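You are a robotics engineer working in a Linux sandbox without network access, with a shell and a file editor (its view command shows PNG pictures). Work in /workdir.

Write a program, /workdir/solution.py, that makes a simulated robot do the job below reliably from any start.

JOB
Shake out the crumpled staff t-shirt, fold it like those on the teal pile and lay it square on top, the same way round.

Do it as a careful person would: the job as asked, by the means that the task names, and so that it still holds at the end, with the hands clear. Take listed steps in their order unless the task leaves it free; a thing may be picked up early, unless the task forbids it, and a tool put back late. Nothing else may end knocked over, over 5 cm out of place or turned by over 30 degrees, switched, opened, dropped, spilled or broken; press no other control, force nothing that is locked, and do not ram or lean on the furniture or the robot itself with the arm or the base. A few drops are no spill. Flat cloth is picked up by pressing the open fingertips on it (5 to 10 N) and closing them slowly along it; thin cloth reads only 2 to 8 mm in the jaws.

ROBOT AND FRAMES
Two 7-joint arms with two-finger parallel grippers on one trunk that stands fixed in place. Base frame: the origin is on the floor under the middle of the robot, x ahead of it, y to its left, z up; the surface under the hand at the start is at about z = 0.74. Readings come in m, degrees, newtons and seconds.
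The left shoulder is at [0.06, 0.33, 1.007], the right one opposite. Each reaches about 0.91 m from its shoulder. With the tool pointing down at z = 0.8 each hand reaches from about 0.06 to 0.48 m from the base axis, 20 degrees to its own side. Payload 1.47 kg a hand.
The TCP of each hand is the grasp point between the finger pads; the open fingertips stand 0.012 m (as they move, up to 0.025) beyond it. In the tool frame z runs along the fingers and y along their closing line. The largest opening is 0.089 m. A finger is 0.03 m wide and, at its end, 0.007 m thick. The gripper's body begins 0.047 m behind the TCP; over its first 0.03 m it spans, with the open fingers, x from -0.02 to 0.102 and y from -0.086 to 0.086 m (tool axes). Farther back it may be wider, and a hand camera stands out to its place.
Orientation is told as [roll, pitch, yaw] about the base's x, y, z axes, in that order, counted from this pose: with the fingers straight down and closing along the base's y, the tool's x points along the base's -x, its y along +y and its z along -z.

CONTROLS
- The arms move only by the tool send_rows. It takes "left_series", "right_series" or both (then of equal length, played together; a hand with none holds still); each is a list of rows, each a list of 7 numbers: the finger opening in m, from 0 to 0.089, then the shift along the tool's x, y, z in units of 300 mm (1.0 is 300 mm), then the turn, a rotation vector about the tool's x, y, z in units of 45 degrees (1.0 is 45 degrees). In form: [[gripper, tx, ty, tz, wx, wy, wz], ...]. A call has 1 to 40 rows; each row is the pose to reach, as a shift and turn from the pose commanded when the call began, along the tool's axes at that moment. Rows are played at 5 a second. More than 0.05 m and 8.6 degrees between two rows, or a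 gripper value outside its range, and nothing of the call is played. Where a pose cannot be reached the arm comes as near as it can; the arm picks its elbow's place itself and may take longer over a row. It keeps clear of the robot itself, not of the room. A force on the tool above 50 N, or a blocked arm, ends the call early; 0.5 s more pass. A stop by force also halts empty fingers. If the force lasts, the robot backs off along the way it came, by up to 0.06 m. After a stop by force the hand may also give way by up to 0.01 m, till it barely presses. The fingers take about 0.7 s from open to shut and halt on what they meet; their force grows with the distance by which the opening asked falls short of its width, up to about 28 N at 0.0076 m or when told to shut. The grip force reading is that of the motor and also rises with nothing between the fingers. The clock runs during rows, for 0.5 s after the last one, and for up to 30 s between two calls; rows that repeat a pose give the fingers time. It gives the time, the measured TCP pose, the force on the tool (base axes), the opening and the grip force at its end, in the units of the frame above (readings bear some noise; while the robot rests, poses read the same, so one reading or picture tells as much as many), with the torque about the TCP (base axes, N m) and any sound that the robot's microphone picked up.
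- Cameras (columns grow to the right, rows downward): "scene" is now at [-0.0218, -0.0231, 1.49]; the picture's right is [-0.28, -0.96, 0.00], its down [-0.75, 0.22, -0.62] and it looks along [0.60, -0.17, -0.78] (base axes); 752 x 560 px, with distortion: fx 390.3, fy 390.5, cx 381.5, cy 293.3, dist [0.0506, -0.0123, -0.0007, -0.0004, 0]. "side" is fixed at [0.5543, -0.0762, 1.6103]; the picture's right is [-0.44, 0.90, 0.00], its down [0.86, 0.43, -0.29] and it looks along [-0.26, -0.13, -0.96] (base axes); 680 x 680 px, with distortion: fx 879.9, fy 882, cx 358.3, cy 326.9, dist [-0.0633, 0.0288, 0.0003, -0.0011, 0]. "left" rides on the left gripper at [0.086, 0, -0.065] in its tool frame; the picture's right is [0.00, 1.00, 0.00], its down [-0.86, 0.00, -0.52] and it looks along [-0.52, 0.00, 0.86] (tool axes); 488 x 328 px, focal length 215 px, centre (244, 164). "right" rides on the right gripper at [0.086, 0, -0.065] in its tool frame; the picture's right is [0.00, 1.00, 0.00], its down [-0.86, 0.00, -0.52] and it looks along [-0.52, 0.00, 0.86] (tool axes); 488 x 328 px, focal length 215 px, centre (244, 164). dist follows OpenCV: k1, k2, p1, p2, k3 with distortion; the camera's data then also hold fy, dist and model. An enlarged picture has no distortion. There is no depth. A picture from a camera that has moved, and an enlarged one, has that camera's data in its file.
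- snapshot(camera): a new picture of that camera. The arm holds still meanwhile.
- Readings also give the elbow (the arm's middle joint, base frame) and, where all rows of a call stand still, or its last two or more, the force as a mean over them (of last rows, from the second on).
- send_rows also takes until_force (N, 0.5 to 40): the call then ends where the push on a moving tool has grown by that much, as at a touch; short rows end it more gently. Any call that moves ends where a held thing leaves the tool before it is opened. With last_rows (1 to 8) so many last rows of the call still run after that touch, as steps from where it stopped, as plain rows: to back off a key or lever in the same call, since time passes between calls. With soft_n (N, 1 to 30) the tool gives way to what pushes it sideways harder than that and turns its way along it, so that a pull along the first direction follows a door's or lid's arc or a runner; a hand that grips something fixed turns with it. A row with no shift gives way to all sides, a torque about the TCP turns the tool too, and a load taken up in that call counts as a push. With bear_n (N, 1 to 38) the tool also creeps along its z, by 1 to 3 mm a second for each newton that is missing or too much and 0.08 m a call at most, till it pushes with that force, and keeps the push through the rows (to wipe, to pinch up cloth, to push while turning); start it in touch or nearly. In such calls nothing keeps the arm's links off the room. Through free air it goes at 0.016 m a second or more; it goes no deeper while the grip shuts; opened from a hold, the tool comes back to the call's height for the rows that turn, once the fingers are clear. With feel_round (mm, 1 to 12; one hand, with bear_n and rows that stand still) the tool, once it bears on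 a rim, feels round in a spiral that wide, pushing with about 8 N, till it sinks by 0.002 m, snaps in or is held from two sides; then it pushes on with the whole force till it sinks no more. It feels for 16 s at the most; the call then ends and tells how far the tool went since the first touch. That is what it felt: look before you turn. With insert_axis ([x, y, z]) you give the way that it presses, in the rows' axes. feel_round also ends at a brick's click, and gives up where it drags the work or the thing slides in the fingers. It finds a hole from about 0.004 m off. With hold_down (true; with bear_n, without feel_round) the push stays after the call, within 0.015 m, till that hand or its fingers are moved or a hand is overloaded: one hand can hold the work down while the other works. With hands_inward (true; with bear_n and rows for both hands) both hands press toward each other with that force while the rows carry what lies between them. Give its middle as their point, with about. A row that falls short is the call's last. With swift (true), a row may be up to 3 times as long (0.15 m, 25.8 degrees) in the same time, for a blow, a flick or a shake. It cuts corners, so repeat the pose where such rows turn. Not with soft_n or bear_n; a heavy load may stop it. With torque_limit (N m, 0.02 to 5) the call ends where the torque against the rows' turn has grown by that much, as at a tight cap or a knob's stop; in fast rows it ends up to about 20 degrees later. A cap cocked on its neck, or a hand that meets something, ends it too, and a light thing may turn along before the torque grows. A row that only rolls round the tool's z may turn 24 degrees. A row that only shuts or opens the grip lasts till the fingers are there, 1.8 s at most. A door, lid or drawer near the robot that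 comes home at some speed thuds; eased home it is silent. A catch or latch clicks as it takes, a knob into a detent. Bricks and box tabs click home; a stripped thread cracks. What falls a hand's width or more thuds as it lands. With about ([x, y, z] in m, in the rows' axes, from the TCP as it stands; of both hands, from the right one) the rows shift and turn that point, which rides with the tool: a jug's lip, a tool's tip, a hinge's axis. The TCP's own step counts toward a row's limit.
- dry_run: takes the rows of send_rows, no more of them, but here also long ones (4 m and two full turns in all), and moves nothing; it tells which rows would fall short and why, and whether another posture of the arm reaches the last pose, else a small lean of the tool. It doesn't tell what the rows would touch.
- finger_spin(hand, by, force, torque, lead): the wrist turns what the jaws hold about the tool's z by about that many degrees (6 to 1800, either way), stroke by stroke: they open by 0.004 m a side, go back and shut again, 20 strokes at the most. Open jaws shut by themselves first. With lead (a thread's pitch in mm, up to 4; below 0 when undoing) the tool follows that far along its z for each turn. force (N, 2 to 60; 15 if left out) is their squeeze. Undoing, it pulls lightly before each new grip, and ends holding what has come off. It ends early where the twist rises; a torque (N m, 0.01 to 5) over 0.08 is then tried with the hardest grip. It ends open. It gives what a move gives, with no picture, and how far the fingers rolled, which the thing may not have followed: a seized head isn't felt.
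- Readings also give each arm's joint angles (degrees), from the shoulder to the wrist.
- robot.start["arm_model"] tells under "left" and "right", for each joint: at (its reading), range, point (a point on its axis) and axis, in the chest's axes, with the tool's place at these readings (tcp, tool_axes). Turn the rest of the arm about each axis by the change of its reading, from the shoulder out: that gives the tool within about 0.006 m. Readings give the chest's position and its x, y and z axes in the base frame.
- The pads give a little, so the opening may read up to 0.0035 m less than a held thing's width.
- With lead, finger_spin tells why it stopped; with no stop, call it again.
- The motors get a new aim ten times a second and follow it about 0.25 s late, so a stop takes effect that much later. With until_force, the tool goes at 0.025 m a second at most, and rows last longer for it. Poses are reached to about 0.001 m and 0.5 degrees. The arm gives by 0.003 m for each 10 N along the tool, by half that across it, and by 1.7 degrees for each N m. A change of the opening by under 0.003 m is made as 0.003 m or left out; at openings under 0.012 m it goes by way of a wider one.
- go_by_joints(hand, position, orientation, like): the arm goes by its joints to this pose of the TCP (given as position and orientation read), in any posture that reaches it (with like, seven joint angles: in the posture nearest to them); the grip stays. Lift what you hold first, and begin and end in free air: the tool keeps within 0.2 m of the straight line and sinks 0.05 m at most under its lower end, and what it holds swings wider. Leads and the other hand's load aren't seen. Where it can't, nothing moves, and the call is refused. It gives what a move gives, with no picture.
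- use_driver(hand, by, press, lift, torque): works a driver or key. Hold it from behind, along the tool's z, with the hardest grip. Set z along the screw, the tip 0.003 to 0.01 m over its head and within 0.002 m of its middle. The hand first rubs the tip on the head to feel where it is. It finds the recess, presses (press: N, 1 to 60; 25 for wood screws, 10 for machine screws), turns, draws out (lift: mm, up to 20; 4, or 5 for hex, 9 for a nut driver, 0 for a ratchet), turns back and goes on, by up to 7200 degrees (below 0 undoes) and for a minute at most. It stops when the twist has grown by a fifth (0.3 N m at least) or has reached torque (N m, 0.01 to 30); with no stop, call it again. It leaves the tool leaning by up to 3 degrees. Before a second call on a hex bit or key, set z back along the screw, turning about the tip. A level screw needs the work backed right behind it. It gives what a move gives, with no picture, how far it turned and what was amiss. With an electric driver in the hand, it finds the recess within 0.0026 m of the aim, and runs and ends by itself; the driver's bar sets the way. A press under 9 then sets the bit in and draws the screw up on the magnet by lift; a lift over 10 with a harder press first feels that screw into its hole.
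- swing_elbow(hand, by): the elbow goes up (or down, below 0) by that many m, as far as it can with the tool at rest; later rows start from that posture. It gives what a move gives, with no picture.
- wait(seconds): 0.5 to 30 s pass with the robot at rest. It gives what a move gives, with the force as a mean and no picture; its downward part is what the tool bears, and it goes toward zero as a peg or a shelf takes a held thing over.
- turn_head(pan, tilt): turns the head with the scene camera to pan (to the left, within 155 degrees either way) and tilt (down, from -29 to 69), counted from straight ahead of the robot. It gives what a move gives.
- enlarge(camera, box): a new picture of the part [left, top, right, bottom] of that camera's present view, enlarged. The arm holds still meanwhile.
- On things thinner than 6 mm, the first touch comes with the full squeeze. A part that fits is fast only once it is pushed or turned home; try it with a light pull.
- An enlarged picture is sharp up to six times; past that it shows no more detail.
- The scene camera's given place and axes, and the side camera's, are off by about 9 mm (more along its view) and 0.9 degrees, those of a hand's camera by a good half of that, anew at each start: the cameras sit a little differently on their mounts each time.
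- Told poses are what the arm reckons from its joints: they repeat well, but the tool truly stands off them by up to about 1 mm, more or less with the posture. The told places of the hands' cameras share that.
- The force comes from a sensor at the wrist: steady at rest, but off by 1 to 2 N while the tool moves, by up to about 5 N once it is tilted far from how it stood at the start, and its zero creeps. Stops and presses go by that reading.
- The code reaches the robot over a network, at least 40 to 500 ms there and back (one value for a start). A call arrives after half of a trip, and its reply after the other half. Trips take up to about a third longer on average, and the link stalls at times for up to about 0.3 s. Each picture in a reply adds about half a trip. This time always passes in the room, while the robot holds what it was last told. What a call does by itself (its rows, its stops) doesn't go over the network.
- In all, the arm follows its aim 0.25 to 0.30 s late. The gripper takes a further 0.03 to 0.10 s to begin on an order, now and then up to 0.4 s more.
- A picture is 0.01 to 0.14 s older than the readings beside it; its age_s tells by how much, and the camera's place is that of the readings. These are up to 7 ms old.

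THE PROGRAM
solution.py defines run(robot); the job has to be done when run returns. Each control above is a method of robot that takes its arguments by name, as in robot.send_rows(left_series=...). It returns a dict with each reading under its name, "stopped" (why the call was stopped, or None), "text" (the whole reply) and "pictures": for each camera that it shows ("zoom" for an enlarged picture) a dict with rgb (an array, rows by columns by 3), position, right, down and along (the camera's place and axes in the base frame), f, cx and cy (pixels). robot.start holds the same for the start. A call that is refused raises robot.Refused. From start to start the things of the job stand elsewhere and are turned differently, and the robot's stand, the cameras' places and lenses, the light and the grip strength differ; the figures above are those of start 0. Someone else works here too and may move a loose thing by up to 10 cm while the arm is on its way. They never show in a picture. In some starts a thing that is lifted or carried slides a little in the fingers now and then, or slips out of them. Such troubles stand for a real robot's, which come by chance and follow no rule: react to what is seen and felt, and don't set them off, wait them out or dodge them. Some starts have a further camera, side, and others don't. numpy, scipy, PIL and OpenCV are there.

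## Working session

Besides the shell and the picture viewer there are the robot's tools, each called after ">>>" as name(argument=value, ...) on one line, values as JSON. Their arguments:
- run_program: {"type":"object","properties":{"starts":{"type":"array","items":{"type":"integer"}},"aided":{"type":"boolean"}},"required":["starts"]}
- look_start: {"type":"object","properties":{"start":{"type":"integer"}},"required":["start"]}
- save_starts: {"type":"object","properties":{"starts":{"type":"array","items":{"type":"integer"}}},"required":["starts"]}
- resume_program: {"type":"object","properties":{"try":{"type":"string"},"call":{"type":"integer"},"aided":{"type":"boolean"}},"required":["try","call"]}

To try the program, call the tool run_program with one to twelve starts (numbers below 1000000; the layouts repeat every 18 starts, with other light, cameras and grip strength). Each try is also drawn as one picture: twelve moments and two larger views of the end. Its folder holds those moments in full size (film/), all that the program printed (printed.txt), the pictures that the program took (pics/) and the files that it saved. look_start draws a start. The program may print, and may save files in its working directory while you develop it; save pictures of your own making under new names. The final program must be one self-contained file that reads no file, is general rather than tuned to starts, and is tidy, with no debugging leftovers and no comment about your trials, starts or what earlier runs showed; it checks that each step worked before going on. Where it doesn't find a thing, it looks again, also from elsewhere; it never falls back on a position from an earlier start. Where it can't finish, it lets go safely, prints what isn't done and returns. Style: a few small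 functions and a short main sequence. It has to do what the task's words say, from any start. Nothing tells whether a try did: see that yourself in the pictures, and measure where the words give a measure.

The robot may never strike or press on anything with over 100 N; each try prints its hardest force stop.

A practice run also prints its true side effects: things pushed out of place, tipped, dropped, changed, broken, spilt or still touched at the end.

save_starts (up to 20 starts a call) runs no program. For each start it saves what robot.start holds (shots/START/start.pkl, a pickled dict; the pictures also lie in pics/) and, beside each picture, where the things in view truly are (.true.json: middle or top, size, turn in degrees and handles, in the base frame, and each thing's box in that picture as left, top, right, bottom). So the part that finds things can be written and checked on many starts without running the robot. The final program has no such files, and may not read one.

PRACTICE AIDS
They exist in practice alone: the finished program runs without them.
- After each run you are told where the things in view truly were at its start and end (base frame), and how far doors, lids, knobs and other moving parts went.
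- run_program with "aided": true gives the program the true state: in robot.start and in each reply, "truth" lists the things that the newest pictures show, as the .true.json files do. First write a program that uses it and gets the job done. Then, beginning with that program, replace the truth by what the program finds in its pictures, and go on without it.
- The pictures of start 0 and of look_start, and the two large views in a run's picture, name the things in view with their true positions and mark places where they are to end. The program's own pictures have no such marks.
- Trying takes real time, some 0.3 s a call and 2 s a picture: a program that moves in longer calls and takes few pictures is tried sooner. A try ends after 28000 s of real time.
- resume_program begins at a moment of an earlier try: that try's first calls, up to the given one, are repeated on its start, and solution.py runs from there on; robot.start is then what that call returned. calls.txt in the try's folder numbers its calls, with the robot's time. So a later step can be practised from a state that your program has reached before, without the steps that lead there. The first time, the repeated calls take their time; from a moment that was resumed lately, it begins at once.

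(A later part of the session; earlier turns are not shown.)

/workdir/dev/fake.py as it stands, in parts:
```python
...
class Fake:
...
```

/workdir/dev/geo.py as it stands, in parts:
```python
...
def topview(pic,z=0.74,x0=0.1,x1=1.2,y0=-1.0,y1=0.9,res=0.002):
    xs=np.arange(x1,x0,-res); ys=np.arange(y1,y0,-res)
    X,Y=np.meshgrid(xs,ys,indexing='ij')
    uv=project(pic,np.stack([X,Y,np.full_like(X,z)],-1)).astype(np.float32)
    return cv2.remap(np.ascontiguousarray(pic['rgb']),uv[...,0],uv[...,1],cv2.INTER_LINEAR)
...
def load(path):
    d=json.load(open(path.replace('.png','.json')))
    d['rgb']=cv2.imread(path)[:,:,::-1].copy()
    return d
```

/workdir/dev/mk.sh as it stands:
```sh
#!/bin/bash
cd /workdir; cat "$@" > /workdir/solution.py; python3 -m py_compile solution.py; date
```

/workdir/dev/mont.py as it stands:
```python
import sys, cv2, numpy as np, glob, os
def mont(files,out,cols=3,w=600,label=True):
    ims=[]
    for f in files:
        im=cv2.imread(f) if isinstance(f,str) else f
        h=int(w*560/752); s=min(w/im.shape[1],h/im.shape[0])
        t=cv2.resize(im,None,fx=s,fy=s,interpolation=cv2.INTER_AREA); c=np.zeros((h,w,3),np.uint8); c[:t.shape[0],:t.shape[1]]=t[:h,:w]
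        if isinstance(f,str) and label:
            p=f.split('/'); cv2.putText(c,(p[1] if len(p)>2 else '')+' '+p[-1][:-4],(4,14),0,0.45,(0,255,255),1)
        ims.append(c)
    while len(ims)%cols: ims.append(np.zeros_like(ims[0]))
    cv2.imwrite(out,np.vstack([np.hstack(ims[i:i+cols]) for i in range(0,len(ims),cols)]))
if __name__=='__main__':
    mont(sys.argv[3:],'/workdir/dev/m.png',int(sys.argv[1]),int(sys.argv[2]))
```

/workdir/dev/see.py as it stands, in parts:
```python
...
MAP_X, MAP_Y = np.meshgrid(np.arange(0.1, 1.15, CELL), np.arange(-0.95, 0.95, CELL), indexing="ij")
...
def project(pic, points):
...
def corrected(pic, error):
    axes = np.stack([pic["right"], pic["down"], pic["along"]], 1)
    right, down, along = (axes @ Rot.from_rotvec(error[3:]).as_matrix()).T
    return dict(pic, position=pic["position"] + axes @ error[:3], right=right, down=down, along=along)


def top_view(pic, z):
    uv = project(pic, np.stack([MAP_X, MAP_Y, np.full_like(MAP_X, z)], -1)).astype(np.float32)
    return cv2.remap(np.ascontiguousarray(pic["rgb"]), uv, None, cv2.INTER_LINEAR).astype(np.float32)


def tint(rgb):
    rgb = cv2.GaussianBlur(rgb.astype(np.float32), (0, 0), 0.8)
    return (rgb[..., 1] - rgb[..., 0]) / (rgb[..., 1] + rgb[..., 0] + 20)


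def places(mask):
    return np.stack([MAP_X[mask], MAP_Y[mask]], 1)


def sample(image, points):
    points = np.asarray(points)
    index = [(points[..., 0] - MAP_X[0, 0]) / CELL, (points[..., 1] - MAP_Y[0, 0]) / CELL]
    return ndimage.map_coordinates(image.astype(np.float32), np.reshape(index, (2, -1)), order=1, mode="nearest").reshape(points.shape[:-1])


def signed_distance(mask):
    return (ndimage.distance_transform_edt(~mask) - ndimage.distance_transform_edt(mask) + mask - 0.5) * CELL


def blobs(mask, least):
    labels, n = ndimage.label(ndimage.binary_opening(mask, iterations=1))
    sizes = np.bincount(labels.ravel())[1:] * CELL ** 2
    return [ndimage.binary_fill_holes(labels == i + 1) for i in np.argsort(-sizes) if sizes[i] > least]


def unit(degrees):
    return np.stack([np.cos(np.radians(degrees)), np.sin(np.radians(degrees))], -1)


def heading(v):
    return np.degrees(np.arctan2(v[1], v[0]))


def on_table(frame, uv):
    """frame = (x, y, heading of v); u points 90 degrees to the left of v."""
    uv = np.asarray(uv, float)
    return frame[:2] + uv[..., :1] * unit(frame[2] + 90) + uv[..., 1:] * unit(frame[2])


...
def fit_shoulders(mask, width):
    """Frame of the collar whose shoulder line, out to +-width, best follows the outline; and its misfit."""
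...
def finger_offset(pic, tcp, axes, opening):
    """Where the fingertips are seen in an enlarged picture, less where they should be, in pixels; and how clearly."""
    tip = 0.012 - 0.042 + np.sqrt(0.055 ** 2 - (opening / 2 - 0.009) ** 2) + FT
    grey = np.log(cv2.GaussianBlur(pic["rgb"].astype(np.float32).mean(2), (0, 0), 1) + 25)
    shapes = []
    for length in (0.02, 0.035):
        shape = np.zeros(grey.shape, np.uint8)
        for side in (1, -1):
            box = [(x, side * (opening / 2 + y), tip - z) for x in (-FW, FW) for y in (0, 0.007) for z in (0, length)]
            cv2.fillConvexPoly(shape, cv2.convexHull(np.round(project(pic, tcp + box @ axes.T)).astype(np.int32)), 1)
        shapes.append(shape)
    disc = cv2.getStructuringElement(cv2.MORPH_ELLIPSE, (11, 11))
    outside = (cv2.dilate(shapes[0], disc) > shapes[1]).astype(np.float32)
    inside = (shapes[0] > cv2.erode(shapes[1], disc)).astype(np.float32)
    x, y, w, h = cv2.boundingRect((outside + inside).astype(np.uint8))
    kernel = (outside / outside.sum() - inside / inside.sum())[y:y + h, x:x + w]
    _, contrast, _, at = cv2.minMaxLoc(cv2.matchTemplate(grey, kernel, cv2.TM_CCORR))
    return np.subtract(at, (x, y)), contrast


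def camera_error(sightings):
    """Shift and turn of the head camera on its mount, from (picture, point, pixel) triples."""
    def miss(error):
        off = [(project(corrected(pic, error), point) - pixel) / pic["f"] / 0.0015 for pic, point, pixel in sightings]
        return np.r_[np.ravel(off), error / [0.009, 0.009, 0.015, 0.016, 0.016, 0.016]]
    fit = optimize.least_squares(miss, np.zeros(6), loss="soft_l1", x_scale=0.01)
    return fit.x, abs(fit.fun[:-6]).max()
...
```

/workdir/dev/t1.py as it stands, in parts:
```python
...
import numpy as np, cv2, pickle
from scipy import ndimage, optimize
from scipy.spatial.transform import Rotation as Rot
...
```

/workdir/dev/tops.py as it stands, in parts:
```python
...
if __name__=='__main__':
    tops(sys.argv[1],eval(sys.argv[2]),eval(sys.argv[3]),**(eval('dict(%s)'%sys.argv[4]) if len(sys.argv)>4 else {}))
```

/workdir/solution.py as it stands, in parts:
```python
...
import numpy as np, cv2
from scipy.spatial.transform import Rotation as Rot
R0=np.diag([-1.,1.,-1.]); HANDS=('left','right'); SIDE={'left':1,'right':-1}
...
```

View /workdir/dev/m.png

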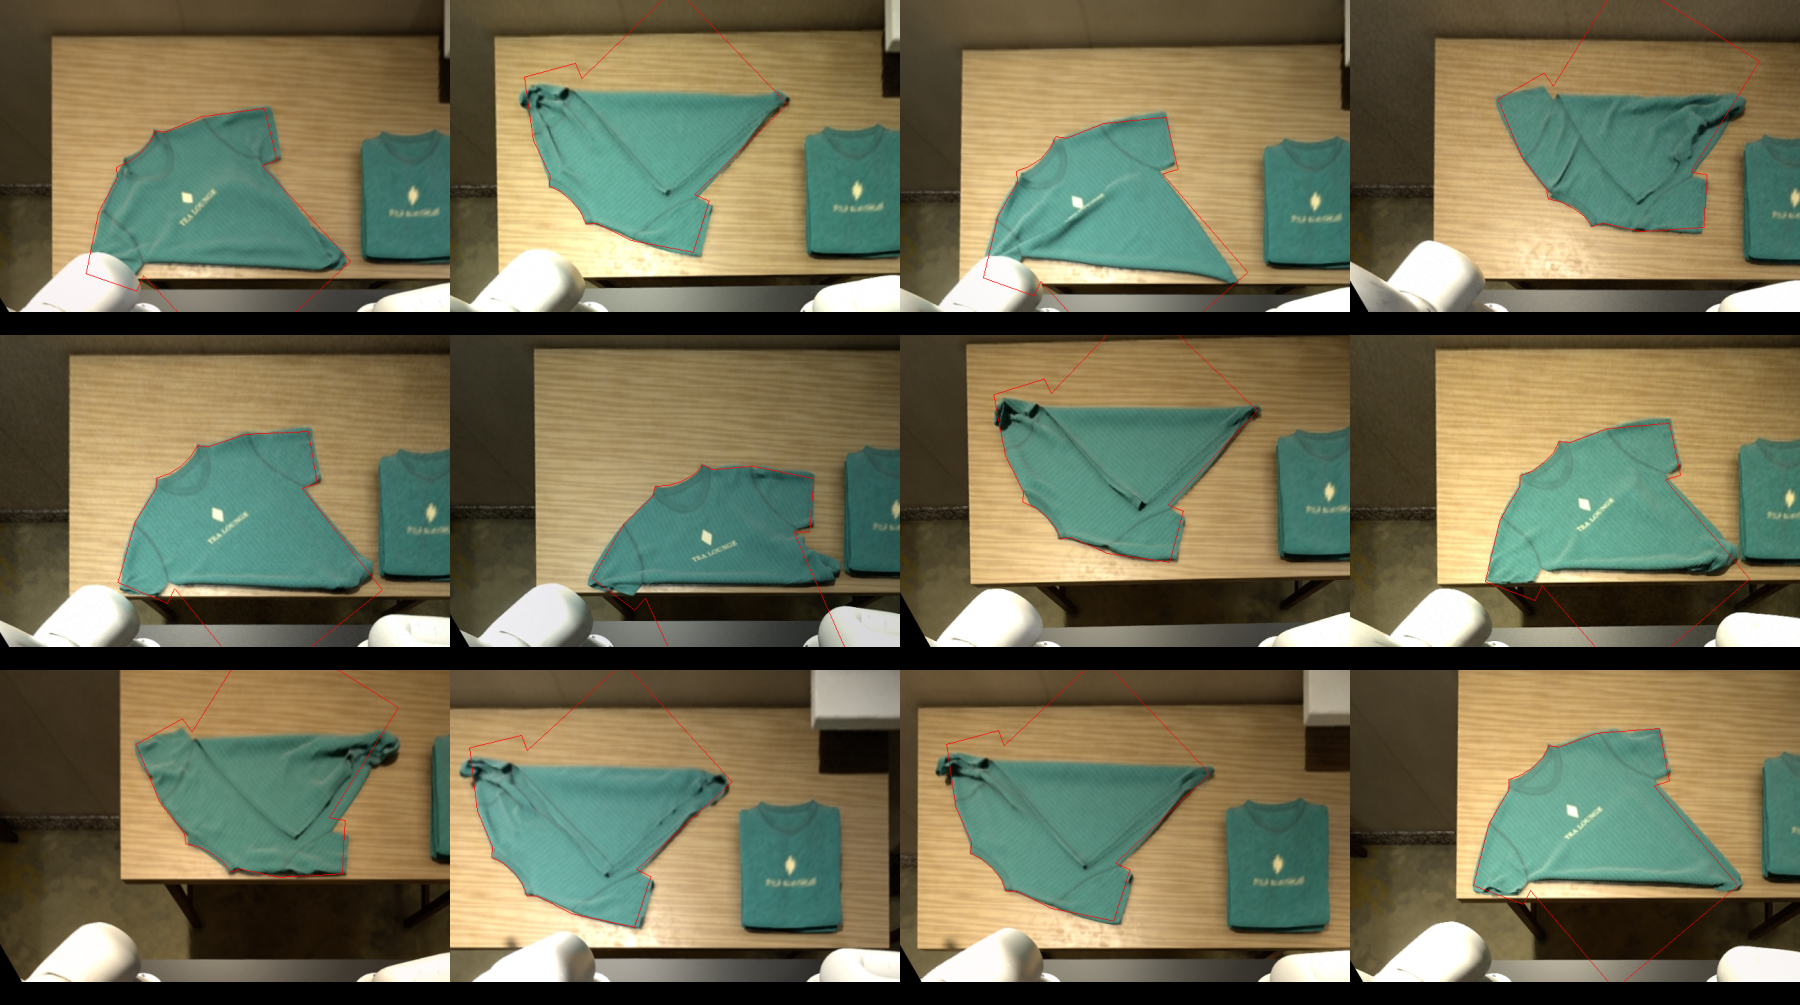

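```bash
cd /workdir; sed -i 's/ + FT$/ - 0.001/; s/(-FW, FW)/(-0.015, 0.015)/; /^FT=0.0/d' dev/see.py
cat > dev/head.py <<'E'
import cv2
import numpy as np
from scipy import ndimage, optimize
from scipy.spatial.transform import Rotation as Rot

HANDS = ("left", "right")
SIDE = {"left": 1, "right": -1}
SHOULDER = {hand: np.array([0.06, 0.33 * SIDE[hand], 1.007]) for hand in HANDS}
DOWN = np.diag([-1.0, 1.0, -1.0])
FINGERTIP = 0.024
E
cat > dev/rig.py <<'E'

# ---------------------------------------------------------------- moving
class Setback(Exception):
    """A step did not work; the shirt has to be looked at afresh."""


def lean_for(hand, tip):
    """Least forward lean of the tool, in radians, with which the arm reaches this fingertip point."""
    lean = np.radians(np.arange(0, 130, 0.25))
    z = np.stack([np.sin(lean), 0 * lean, -np.cos(lean)], 1)
    to_shoulder = SHOULDER[hand] - (tip - (0.247 + FINGERTIP) * z)
    along = (to_shoulder * z).sum(1)
    wrist = np.hypot(along, np.linalg.norm(to_shoulder - along[:, None] * z, axis=1) - 0.076)
    limit = max(np.interp(tip[2], [0.8, 1.1], [0.635, 0.59]), wrist.min() + 0.012)
    return lean[np.argmax(wrist <= limit)]


def tool_pose(hand, state):
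    axes = Rot.from_euler("zy", [np.radians(state[3]), -lean_for(hand, state[:3])]) * Rot.from_matrix(DOWN)
    return state[:3] - FINGERTIP * axes.as_matrix()[:, 2], axes


def bearing(hand, point):
    return heading(np.asarray(point)[:2] - SHOULDER[hand][:2])


class Rig:
    """The robot, steered by a state (fingertip x, y, z, yaw, opening) for each hand."""

    def __init__(self, robot):
        self.robot, self.reading = robot, robot.start
        self.state = {}
        self.camera_error = np.zeros(6)

    def call(self, name, **arguments):
        reply = getattr(self.robot, name)(**arguments)
        if "left_position" in reply:
            self.reading = reply
        return reply

    def pose(self, hand):
        turn = Rot.from_euler("xyz", self.reading[hand + "_orientation"], degrees=True)
        return np.array(self.reading[hand + "_position"]), turn * Rot.from_matrix(DOWN)

    def tip(self, hand):
        tcp, axes = self.pose(hand)
        return tcp + FINGERTIP * axes.as_matrix()[:, 2]

    def holds(self, hand):
        return self.reading[hand + "_opening"] > 0.001

    def play(self, paths, **options):
        """Send absolute poses (tcp, axes, opening); True if the call was stopped early."""
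        for first in range(0, len(next(iter(paths.values()))), 40):
            series = {}
            for hand, path in paths.items():
                origin, axes = self.pose(hand)
                series[hand + "_series"] = [
                    [float(opening), *(axes.inv().apply(tcp - origin) / 0.3).tolist(),
                     *((axes.inv() * turn).as_rotvec() / (np.pi / 4)).tolist()]
                    for tcp, turn, opening in path[first:first + 40]]
            stopped = self.call("send_rows", **series, **options)["stopped"]
            if stopped:
                for hand in paths:
                    self.state[hand][:3] = self.tip(hand)
                if "until_force" not in options or "as was asked" not in stopped:
                    raise Setback(stopped)
                return True
        return False

    def move(self, ways, step=0.046, hold=0, **options):
        """Go through waypoints in straight lines, the hands in step. None or a short waypoint keeps a value."""
        paths = {hand: [(*self.pose(hand), self.state[hand][4])] for hand in ways}
        for leg in range(max(map(len, ways.values()))):
            ends = {}
            for hand, way in ways.items():
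                goal = list(way[min(leg, len(way) - 1)]) + [None] * 5
                ends[hand] = np.array([old if new is None else new for old, new in zip(self.state[hand], goal)])
            rows = self.rows_between(ends, {hand: path[-1] for hand, path in paths.items()}, step, options.get("swift"))
            for hand in ways:
                paths[hand] += rows[hand]
            self.state.update(ends)
        return self.play({hand: path[1:] + path[-1:] * hold for hand, path in paths.items()}, **options)

    def rows_between(self, ends, firsts, step, swift):
        """Poses from the present states to the ends, spaced evenly within the limits of a row."""
        share = np.linspace(0, 1, 61)
        curves, effort = {}, np.full(60, 1e-6)
        for hand, end in ends.items():
            states = np.linspace(self.state[hand], end, 61)
            poses = [firsts[hand][:2]] + [tool_pose(hand, state) for state in states[1:]]
            tcps, turns = np.array([p[0] for p in poses]), Rot.concatenate([p[1] for p in poses])
            curves[hand] = interpolate.interp1d(share, np.c_[tcps, states[:, 4]], axis=0), Slerp(share, turns)
            effort = np.max([effort, np.linalg.norm(np.diff(tcps, axis=0), axis=1) / step,
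                             (turns[:-1].inv() * turns[1:]).magnitude() / np.radians(23 if swift else 7.8)], 0)
        total = np.r_[0, np.cumsum(effort)]
        at = np.interp(np.linspace(0, total[-1], int(np.ceil(total[-1])) + 1)[1:], total, share)
        return {hand: [(line(t)[:3], turn(t), np.clip(line(t)[3], 0, 0.089)) for t in at]
                for hand, (line, turn) in curves.items()}

    def grip(self, hands, openings, **options):
        self.play({hand: [(*self.pose(hand), opening) for opening in openings] for hand in hands}, **options)
        for hand in hands:
            self.state[hand][[0, 1, 2, 4]] = *self.tip(hand), openings[-1]

    def home(self):
        for hand, side in SIDE.items():
            self.call("go_by_joints", hand=hand, position=[0.35, 0.45 * side, 1.1], orientation=[0, 0, 180],
                      like=[-22 * side, -33, 0, 125, 0, 90, -22 * side])
            self.state[hand] = np.array([*self.tip(hand), 180, 0.089])

    def park(self, hands=HANDS):
        self.move({hand: [(None, None, max(self.state[hand][2], 0.88)),
                          (0.22, 0.6 * SIDE[hand], 1.08, 180 + 30 * SIDE[hand], 0.05)] for hand in hands})

    def look(self):
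        return corrected(self.call("snapshot", camera="scene")["pictures"]["scene"], self.camera_error)

    def zoom(self, pic, point, half_width):
        u, v = project(pic, point)
        box = [int(u - half_width), int(v - 0.75 * half_width), int(u + half_width), int(v + 0.75 * half_width)]
        return self.call("enlarge", camera="scene", box=box)["pictures"]["zoom"]
E
sed -i 's/from scipy import ndimage, optimize/from scipy import interpolate, ndimage, optimize/; s/import Rotation as Rot/import Rotation as Rot, Slerp/' dev/head.py
cat > dev/dbg.py <<'E'

# ---- development logging
import time, pickle, traceback
LOG=open('log.txt','w')
def log(*a): print(*[np.round(x,3).tolist() if isinstance(x,(np.ndarray,float)) else x for x in a],file=LOG,flush=True)
_call=Rig.call; _T=[time.time(),0]
def _dcall(s,name,**kw):
    r=_call(s,name,**kw); _T[1]+=1; q=s.reading
    log(_T[1],name,q.get('clock'),'r%.0f'%(time.time()-_T[0]),*[f"| {h[0]} {np.round(s.tip(h),3).tolist()} F{q[h+'_force']} o{q[h+'_opening']}" for h in HANDS],(r.get('stopped') or '')[:90]); _T[0]=time.time()
    for l in r['text'].split('\n'):
        if 'short' in l or 'reach' in l: log('   !!',l,q['left_joint angles'],q['right_joint angles'])
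    if r.get('truth'): s.truth=r['truth']
    if name=='snapshot' and r.get('truth'):
        for S in r['truth']:
            if 'staff' in S['name']: log('   TRUE',S['own_corners'],S['neck'],S['lies_open'],S['top_z'])
    return r
Rig.call=_dcall
def keep(tag,pic):
    log('KEEP',tag); d=dict(pic); d['rgb']=cv2.imencode('.png',np.ascontiguousarray(pic['rgb']))[1]; pickle.dump(d,open(f'k{_T[1]:03d}_{tag}.pkl','wb')); return pic
STARTS={(0.4569,0.073):0,(0.3449,0.1854):1,(0.3851,0.0704):2,(0.3614,0.1512):3,(0.3714,0.1234):4,(0.4282,0.1746):5,(0.3982,0.4795):6,(0.3902,0.0342):7,(0.4612,0.0351):8,(0.456,0.0787):9,(0.4315,0.3147):10,(0.3777,0.1041):11,(0.4627,0.0031):12,(0.3735,0.1177):13,(0.4405,0.1426):14,(0.4532,0.0929):15,(0.3973,0.3301):16,(0.4547,0.088):17}
def layout(robot): return min(STARTS.items(),key=lambda kv:np.hypot(*np.subtract(kv[0],robot.start['left_position'][:2])))[1]
E
cat > dev/steps.py <<'E'

# ---------------------------------------------------------------- steps
TABLE_Z = 0.74


def calibrate(rig, pic):
    sightings = []
    for x, y in ((0.34, 0.2), (0.58, 0.2)):
        rig.move({hand: [(x, y * side, 0.93, 180 + 25 * side, 0.089)] for hand, side in SIDE.items()})
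        for hand in HANDS:
            tcp, axes = rig.pose(hand)
            zoom = rig.zoom(pic, rig.tip(hand), 60)
            pickle.dump((zoom, tcp, axes.as_matrix(), rig.reading[hand + "_opening"]), open(f"cal{_T[1]}.pkl", "wb"))
            offset, contrast = finger_offset(zoom, tcp, axes.as_matrix(), rig.reading[hand + "_opening"])
            log("cal", offset, contrast)
            if contrast > 0.5:
                sightings.append((zoom, rig.tip(hand), project(zoom, rig.tip(hand)) + offset))
    rig.camera_error, miss = camera_error(sightings)
    log("camera", rig.camera_error, miss, len(sightings))


def jaw_yaw(hand, point, closing):
    """Yaw whose jaws close along the given heading, or across the lean where the tool has to lean."""
    if lean_for(hand, np.array([*point, TABLE_Z])) > 0:
        return 180
    middle = 180 + bearing(hand, point)
    return middle + (closing - middle) % 180 - 90


def pinch(rig, spots, width=0.05, z=TABLE_Z + 0.012):
    rig.move({hand: [(*point, z + 0.08, yaw, width), (None, None, z)] for hand, (point, yaw) in spots.items()})
    rig.grip(spots, [width] * 4 + [width * 0.66, width * 0.33, 0], bear_n=7)
    if not all(map(rig.holds, spots)):
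        raise Setback("the pinch caught nothing")


def loose_tip(mask):
    disc = cv2.getStructuringElement(cv2.MORPH_ELLIPSE, (41, 41))
    core = cv2.morphologyEx(mask.astype(np.uint8), cv2.MORPH_OPEN, disc) > 0
    out = ndimage.distance_transform_edt(~core)[mask]
    return inside_tip(mask, places(mask)[np.argmax(out)])


def inside_tip(mask, tip, depth=0.022):
    points = places(mask)
    inward = points[np.linalg.norm(points - tip, axis=1) < 0.05].mean(0) - tip
    return tip + depth * inward / np.linalg.norm(inward), heading(inward)
E
cat > dev/e4.py <<'E'
PILE={0:(.475,-.574),1:(.425,-.424),2:(.475,-.524),3:(.475,-.474),4:(.425,-.424),5:(.425,-.424),6:(.425,-.224),7:(.475,-.574),8:(.575,-.574),9:(.525,-.524),10:(.425,-.324),11:(.425,-.524),12:(.625,-.624),13:(.525,-.474),16:(.425,-.324),17:(.575,-.574)}
def see_shirt(g,tag,py):
    m=tint(top_view(keep(tag,g.look()),0.744))>0.06
    return blobs(m&(MAP_Y>py+0.165),0.005)[0]
def both(*pts): return {h:[(p[0],None if p[1] is None else p[1]+SIDE[h]*p[2],*p[3:]) for p in pts] for h in HANDS}
def run(robot):
    g=Rig(robot); k=layout(robot); px,py=PILE[k]; xe=px-0.235; yc=py+0.59; Z=TABLE_Z
    va,vb,vc={5:(0,0,0),4:(0,1,0),1:(1,0,0),11:(1,1,0),6:(0,0,0),16:(1,0,0),3:(0,0,1),2:(0,1,1),13:(1,0,1),9:(1,1,1),8:(0,0,1),12:(1,0,1)}[k]
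    try:
        g.home(); g.call('turn_head',pan=0,tilt=56); calibrate(g,g.look()); g.park()
        m=see_shirt(g,'heap',py); p,a=loose_tip(m); log('tip',p,a)
        pinch(g,{'left':(p,jaw_yaw('left',p,a+90))})
        xr=max(xe+0.17,0.45); y0=yc-0.27
        g.move({'left':[(None,None,0.95),(xr,y0+0.2,1.3,180),(xr,y0,1.5)]},hold=3)
        g.move({'left':[(xr,y0+0.6,0.9)]})
        m=see_shirt(g,'rope',py); P=places(m); p,a=inside_tip(m,P[np.argmax(np.linalg.norm(P-g.tip('left')[:2],axis=1))]); log('end',p,a)
        pinch(g,{'right':(p,jaw_yaw('right',p,a+90))})
        g.move({h:[(None,None,0.9),(xe+0.2,yc+SIDE[h]*0.3,1.27)] for h in HANDS})
        g.move(both((xe+0.2,yc,0.41,1.27)),until_force=4)
        d=(g.tip('left')[1]-g.tip('right')[1])/2-0.008; log('span',2*d)
        g.move(both(*[(xe+0.2+dx,yc,d-0.01,1.27+dz) for dx,dz in ((0.06,0.03),(-0.06,-0.03))*3+((0,0),)]),step=0.14,swift=True)
        x1=min(xe+0.56,0.86)
        g.move(both((max(x1-0.55,xe-0.05,0.3),yc,d,1.24),(x1-0.08,yc,d,Z+0.07),(x1,yc,d,Z+0.015)),step=0.04)
        g.grip(HANDS,[0.06]); g.park()
        m=see_shirt(g,'diag',py); fr,mis=fit_shoulders(m,0.3); log('frame',fr,mis)
        F=0.143; spots={}; goal={}
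        for h in HANDS:
            s=SIDE[h]; P=places(m); uv=np.stack([(P-fr[:2])@unit(fr[2]+90),(P-fr[:2])@unit(fr[2])],1)
            want=np.array([s*0.33,0.18] if va==0 else [s*0.30,0.22]); inner=sample(signed_distance(m),P)<-0.016
            i=np.argmin(np.linalg.norm(uv-want,axis=1)+~inner); u,v=uv[i]
            spots[h]=(P[i],jaw_yaw(h,P[i],fr[2]+s*62))
            r=abs(u)-F
            goal[h]=[(*on_table(fr,(s*(F+r*np.cos(t)),v)),Z+0.012+0.016*t/np.pi+0.7*r*np.sin(t)) for t in np.radians([35,70,105,140,180])]
            log('sleeve',h,uv[i],P[i],spots[h][1])
        pinch(g,spots)
        g.move({'left':goal['left']},step=0.04); g.grip(['left'],[0.05])
        g.move({'left':[(None,None,0.88),(0.3,0.6,1.05,210)],'right':[tuple(g.state['right']),goal['right'][0]]})
        g.move({'right':goal['right'][1:]},step=0.04); g.grip(['right'],[0.05]); g.park()
        m=see_shirt(g,'sleeves',py); f2,mis=fit_shoulders(m,0.125); log('frame2',f2,mis)
        if np.linalg.norm(f2[:2]-fr[:2])<0.06 and abs((f2[2]-fr[2]+180)%360-180)<25: fr=f2
        D=signed_distance(m); us=np.arange(0.08,0.25,0.002); E={}
        for h in HANDS: E[h]=np.median([us[np.argmax(sample(D,on_table(fr,np.c_[SIDE[h]*us,0*us+v]))>0)] for v in (0.08,0.09,0.1)])
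        log('edges',E)
        U={h:E[h]-(0.028 if vb==0 else 0.018) for h in HANDS}; half=(U['left']+U['right'])/2
        hd=(fr[2]+180)%360-180; yaw=(270 if vb==0 else 180); v0=0.055 if vb==0 else 0.07
        spots={h:(on_table(fr,(SIDE[h]*U[h],v0)),yaw+hd) for h in HANDS}
        pinch(g,spots,z=Z+0.018)
        ys=max(yc-0.1,0.0); H=0.66-v0+0.015
        mid=(g.tip('left')+g.tip('right'))/2
        def pair(x,y,z,a=0.): return {h:(*(np.array([x,y])+SIDE[h]*half*unit(a+90)),z,yaw+a) for h in HANDS}
        def go(*ps,**kw): return g.move({h:[p[h] for p in ps] for h in HANDS},**kw)
        q=mid[:2]+0.12*unit(hd)
        go(pair(*mid[:2],Z+0.05,hd),pair(*q,Z+0.3,hd),pair(0.55,(q[1]+ys)/2,Z+0.55,hd/2),pair(0.55,ys,Z+H+0.08))
        keep('hang',g.look()); g.call('snapshot',camera='side')
        go(*[pair(0.55,ys,Z+H+dz) for dz in (0.02,0.1)*3],step=0.14,swift=True,hold=5)
        keep('hang2',g.look())
        if vc==0:
            go(pair(0.8,ys,Z+H+0.02),hold=3)
            go(pair(0.33,ys,Z+0.08),pair(0.27,ys,Z+0.02),step=0.04); g.grip(HANDS,[0.05]); g.park()
            see_shirt(g,'strip',py)
            pinch(g,{h:(np.array([0.275,ys+SIDE[h]*half]),yaw) for h in HANDS},z=Z+0.018)
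            go(pair(0.5,ys,Z+0.3),pair(px+0.11+0.05,ys,Z+H+0.05),hold=3)
        xp=px+(0.05 if xe<0.2 else 0)
        xh=xp+0.11; a=0.32
        go(pair(xh+0.02,ys,Z+H+0.02),hold=4)
        go(pair(xh-a,ys,Z+H-a),step=0.035)
        keep('mid',g.look())
        go(pair(xh-a+0.1,ys,Z+H-a-0.03),pair(xp+0.186-v0-0.08,ys,Z+0.11),pair(xp+0.186-v0,ys,Z+0.035),step=0.035)
        g.grip(HANDS,[0.05]); g.park(); pic=keep('draped',g.look())
        keep('dz',corrected(g.zoom(pic,np.array([xp,ys,Z]),120),g.camera_error)); log('target',xp,ys)
    except Exception as e:
        log(traceback.format_exc()); print('EXC',repr(e)[:150]); keep('exc',g.look())
E
cat > dev/kv.py <<'E'
"""kv.py RUN "[starts]" tag,tag [opts]: top views of kept pictures -> dev/m.png"""
import sys,glob; sys.path.insert(0,'/workdir/dev')
from geo import *
def kload(f):
    d=pickle.load(open(f,'rb')); d['rgb']=cv2.imdecode(d['rgb'],1); return d
def kv(run,starts,tags,res=0.0028,x0=0.14,x1=0.98,w=1.0,z=0.745,cols=1,raw=(),auto=False,out='/workdir/dev/m.png'):
    rows=[]
    for s in starts:
        row=[]
        for t in tags:
            t0,_,i=t.partition(':'); fs=sorted(glob.glob(f'/workdir/runs/{run}_start{s}/k???_{t0}.pkl')); H=len(np.arange(x1,x0,-res)); W=int(w/res)
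            try: f=fs[int(i or -1)]
            except IndexError: row.append(np.zeros((H,W,3),np.uint8)); continue
            d=kload(f)
            if t0 in raw: im=cv2.resize(d['rgb'],(W,H),interpolation=cv2.INTER_AREA)
            else:
                v=topview(d,z,0.15,1.0,-0.9,0.9,0.01).astype(float); m=(v[...,1]-v[...,0])/(v[...,1]+v[...,0]+20)>0.08
                n,L,st,c=cv2.connectedComponentsWithStats(m.astype(np.uint8)); ok=[j for j in range(1,n) if st[j,4]>150]
                j=min(ok,key=lambda j:c[j,0]) if ok else 0; yc=0.9-(st[j,0]+st[j,2]/2)*0.01; xc=1.0-(st[j,1]+st[j,3]/2)*0.01; dx=xc-(x0+x1)/2 if auto else 0
                im=cv2.resize(topview(d,z,x0+dx,x1+dx,yc-w/2,yc+w/2,res),(W,H))
            im=im[:,:,::-1].copy(); cv2.putText(im,f'{s}:{f.split("/")[-1][1:-4]}',(3,14),0,0.5,(0,255,255),1); row.append(im)
        rows.append(np.hstack(row))
    while len(rows)%cols: rows.append(np.zeros_like(rows[0]))
    cv2.imwrite(out,np.vstack([np.hstack(rows[i:i+cols]) for i in range(0,len(rows),cols)]))
if __name__=='__main__':
    kv(sys.argv[1],eval(sys.argv[2]),sys.argv[3].split(','),**(eval('dict(%s)'%sys.argv[4]) if len(sys.argv)>4 else {}))
E
dev/mk.sh dev/head.py dev/see.py dev/rig.py dev/steps.py dev/dbg.py dev/e4.py; cd /tmp/w; time python3 -c "
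import sys,glob,pickle; sys.path[:0]=['/workdir','/workdir/dev']
import solution as S, fake, numpy as np, cv2
from geo import load
from mont import mont
def ld(f): return {k:(np.array(v) if isinstance(v,list) else v) for k,v in load(f).items()}
f=fake.Fake(5); fs=sorted(glob.glob('/workdir/runs/005_start4/pics/*_scene.png')); seq=[fs[1],fs[1],fs[2],fs[-5]]
def snap(camera): r=f._r(); r['pictures']={'scene':ld(seq.pop(0) if len(seq)>1 else seq[0])}; return r
f.snapshot=snap; S.run(f)
ims=[]
for s in range(18):
    d=pickle.load(open(f'/workdir/shots/{s}/start.pkl','rb')); v=S.top_view(d['pictures']['scene'],0.744); B=S.blobs(S.tint(v)>0.06,0.02); m=max(B,key=lambda b:S.places(b)[:,1].mean())
    p,a=S.loose_tip(m); import json; T=json.load(open(f'/workdir/shots/{s}/pics/000_scene.true.json'))['things'][0]; print(s,(p-T['own_corners'][3][:2]).round(3),round(a),end='; ')
"; grep -v -E '^[0-9]+ ' log.txt | grep -v -E 'TRUE|KEEP' | cut -c1-200; tail -2 log.txt
```

```text
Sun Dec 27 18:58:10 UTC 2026
EXC IndexError('list index out of range')
0 [-0.004 -0.015] -44; 1 [ 0.013 -0.019] -20; 2 [ 0.025 -0.013] -40; 3 [-0.001 -0.018] -35; 4 [0.029 0.007] -20; 5 [ 0.005 -0.029] -23; 6 [ 0.009 -0.002] -10; 7 [ 0.024 -0.014] -33; 8 [ 0.015 -0.015] -43; 9 [ 0.022 -0.   ] -47; 10 [ 0.018 -0.016] -26; 11 [ 0.006 -0.009] -37; 12 [ 0.01  -0.019] -37; 13 [ 0.027 -0.008] -43; 14 [ 0.022 -0.019] -39; 15 [ 0.035 -0.01 ] -23; 16 [ 0.023 -0.007] -18; 17 [ 0.016 -0.029] -63; cal [26, -99] 0.532
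cal [-188, -114] 0.578
cal [3, 16] 0.604
cal [-132, 11] 0.449
camera [0.002, 0.004, -1.815, -0.256, 0.082, 0.017] 118.478 3
Traceback (most recent call last):
  File "/workdir/solution.py", line 337, in run
    m=see_shirt(g,'heap',py); p,a=loose_tip(m); log('tip',p,a)
  File "/workdir/solution.py", line 330, in see_shirt
    return blobs(m&(MAP_Y>py+0.165),0.005)[0]
           ~~~~~~~~~~~~~~~~~~~~~~~~~~~~~~~^^^
IndexError: list index out of range

   TRUE [[0.47, 0.086, 0.742], [0.404, 0.037, 0.741], [0.528, -0.036, 0.741], [0.401, 0.15, 0.741]] [0.522, 0.031, 0.748] 0.13 0.869
KEEP exc
real	0m2.977s
user	0m2.685s
sys	0m0.393s
```

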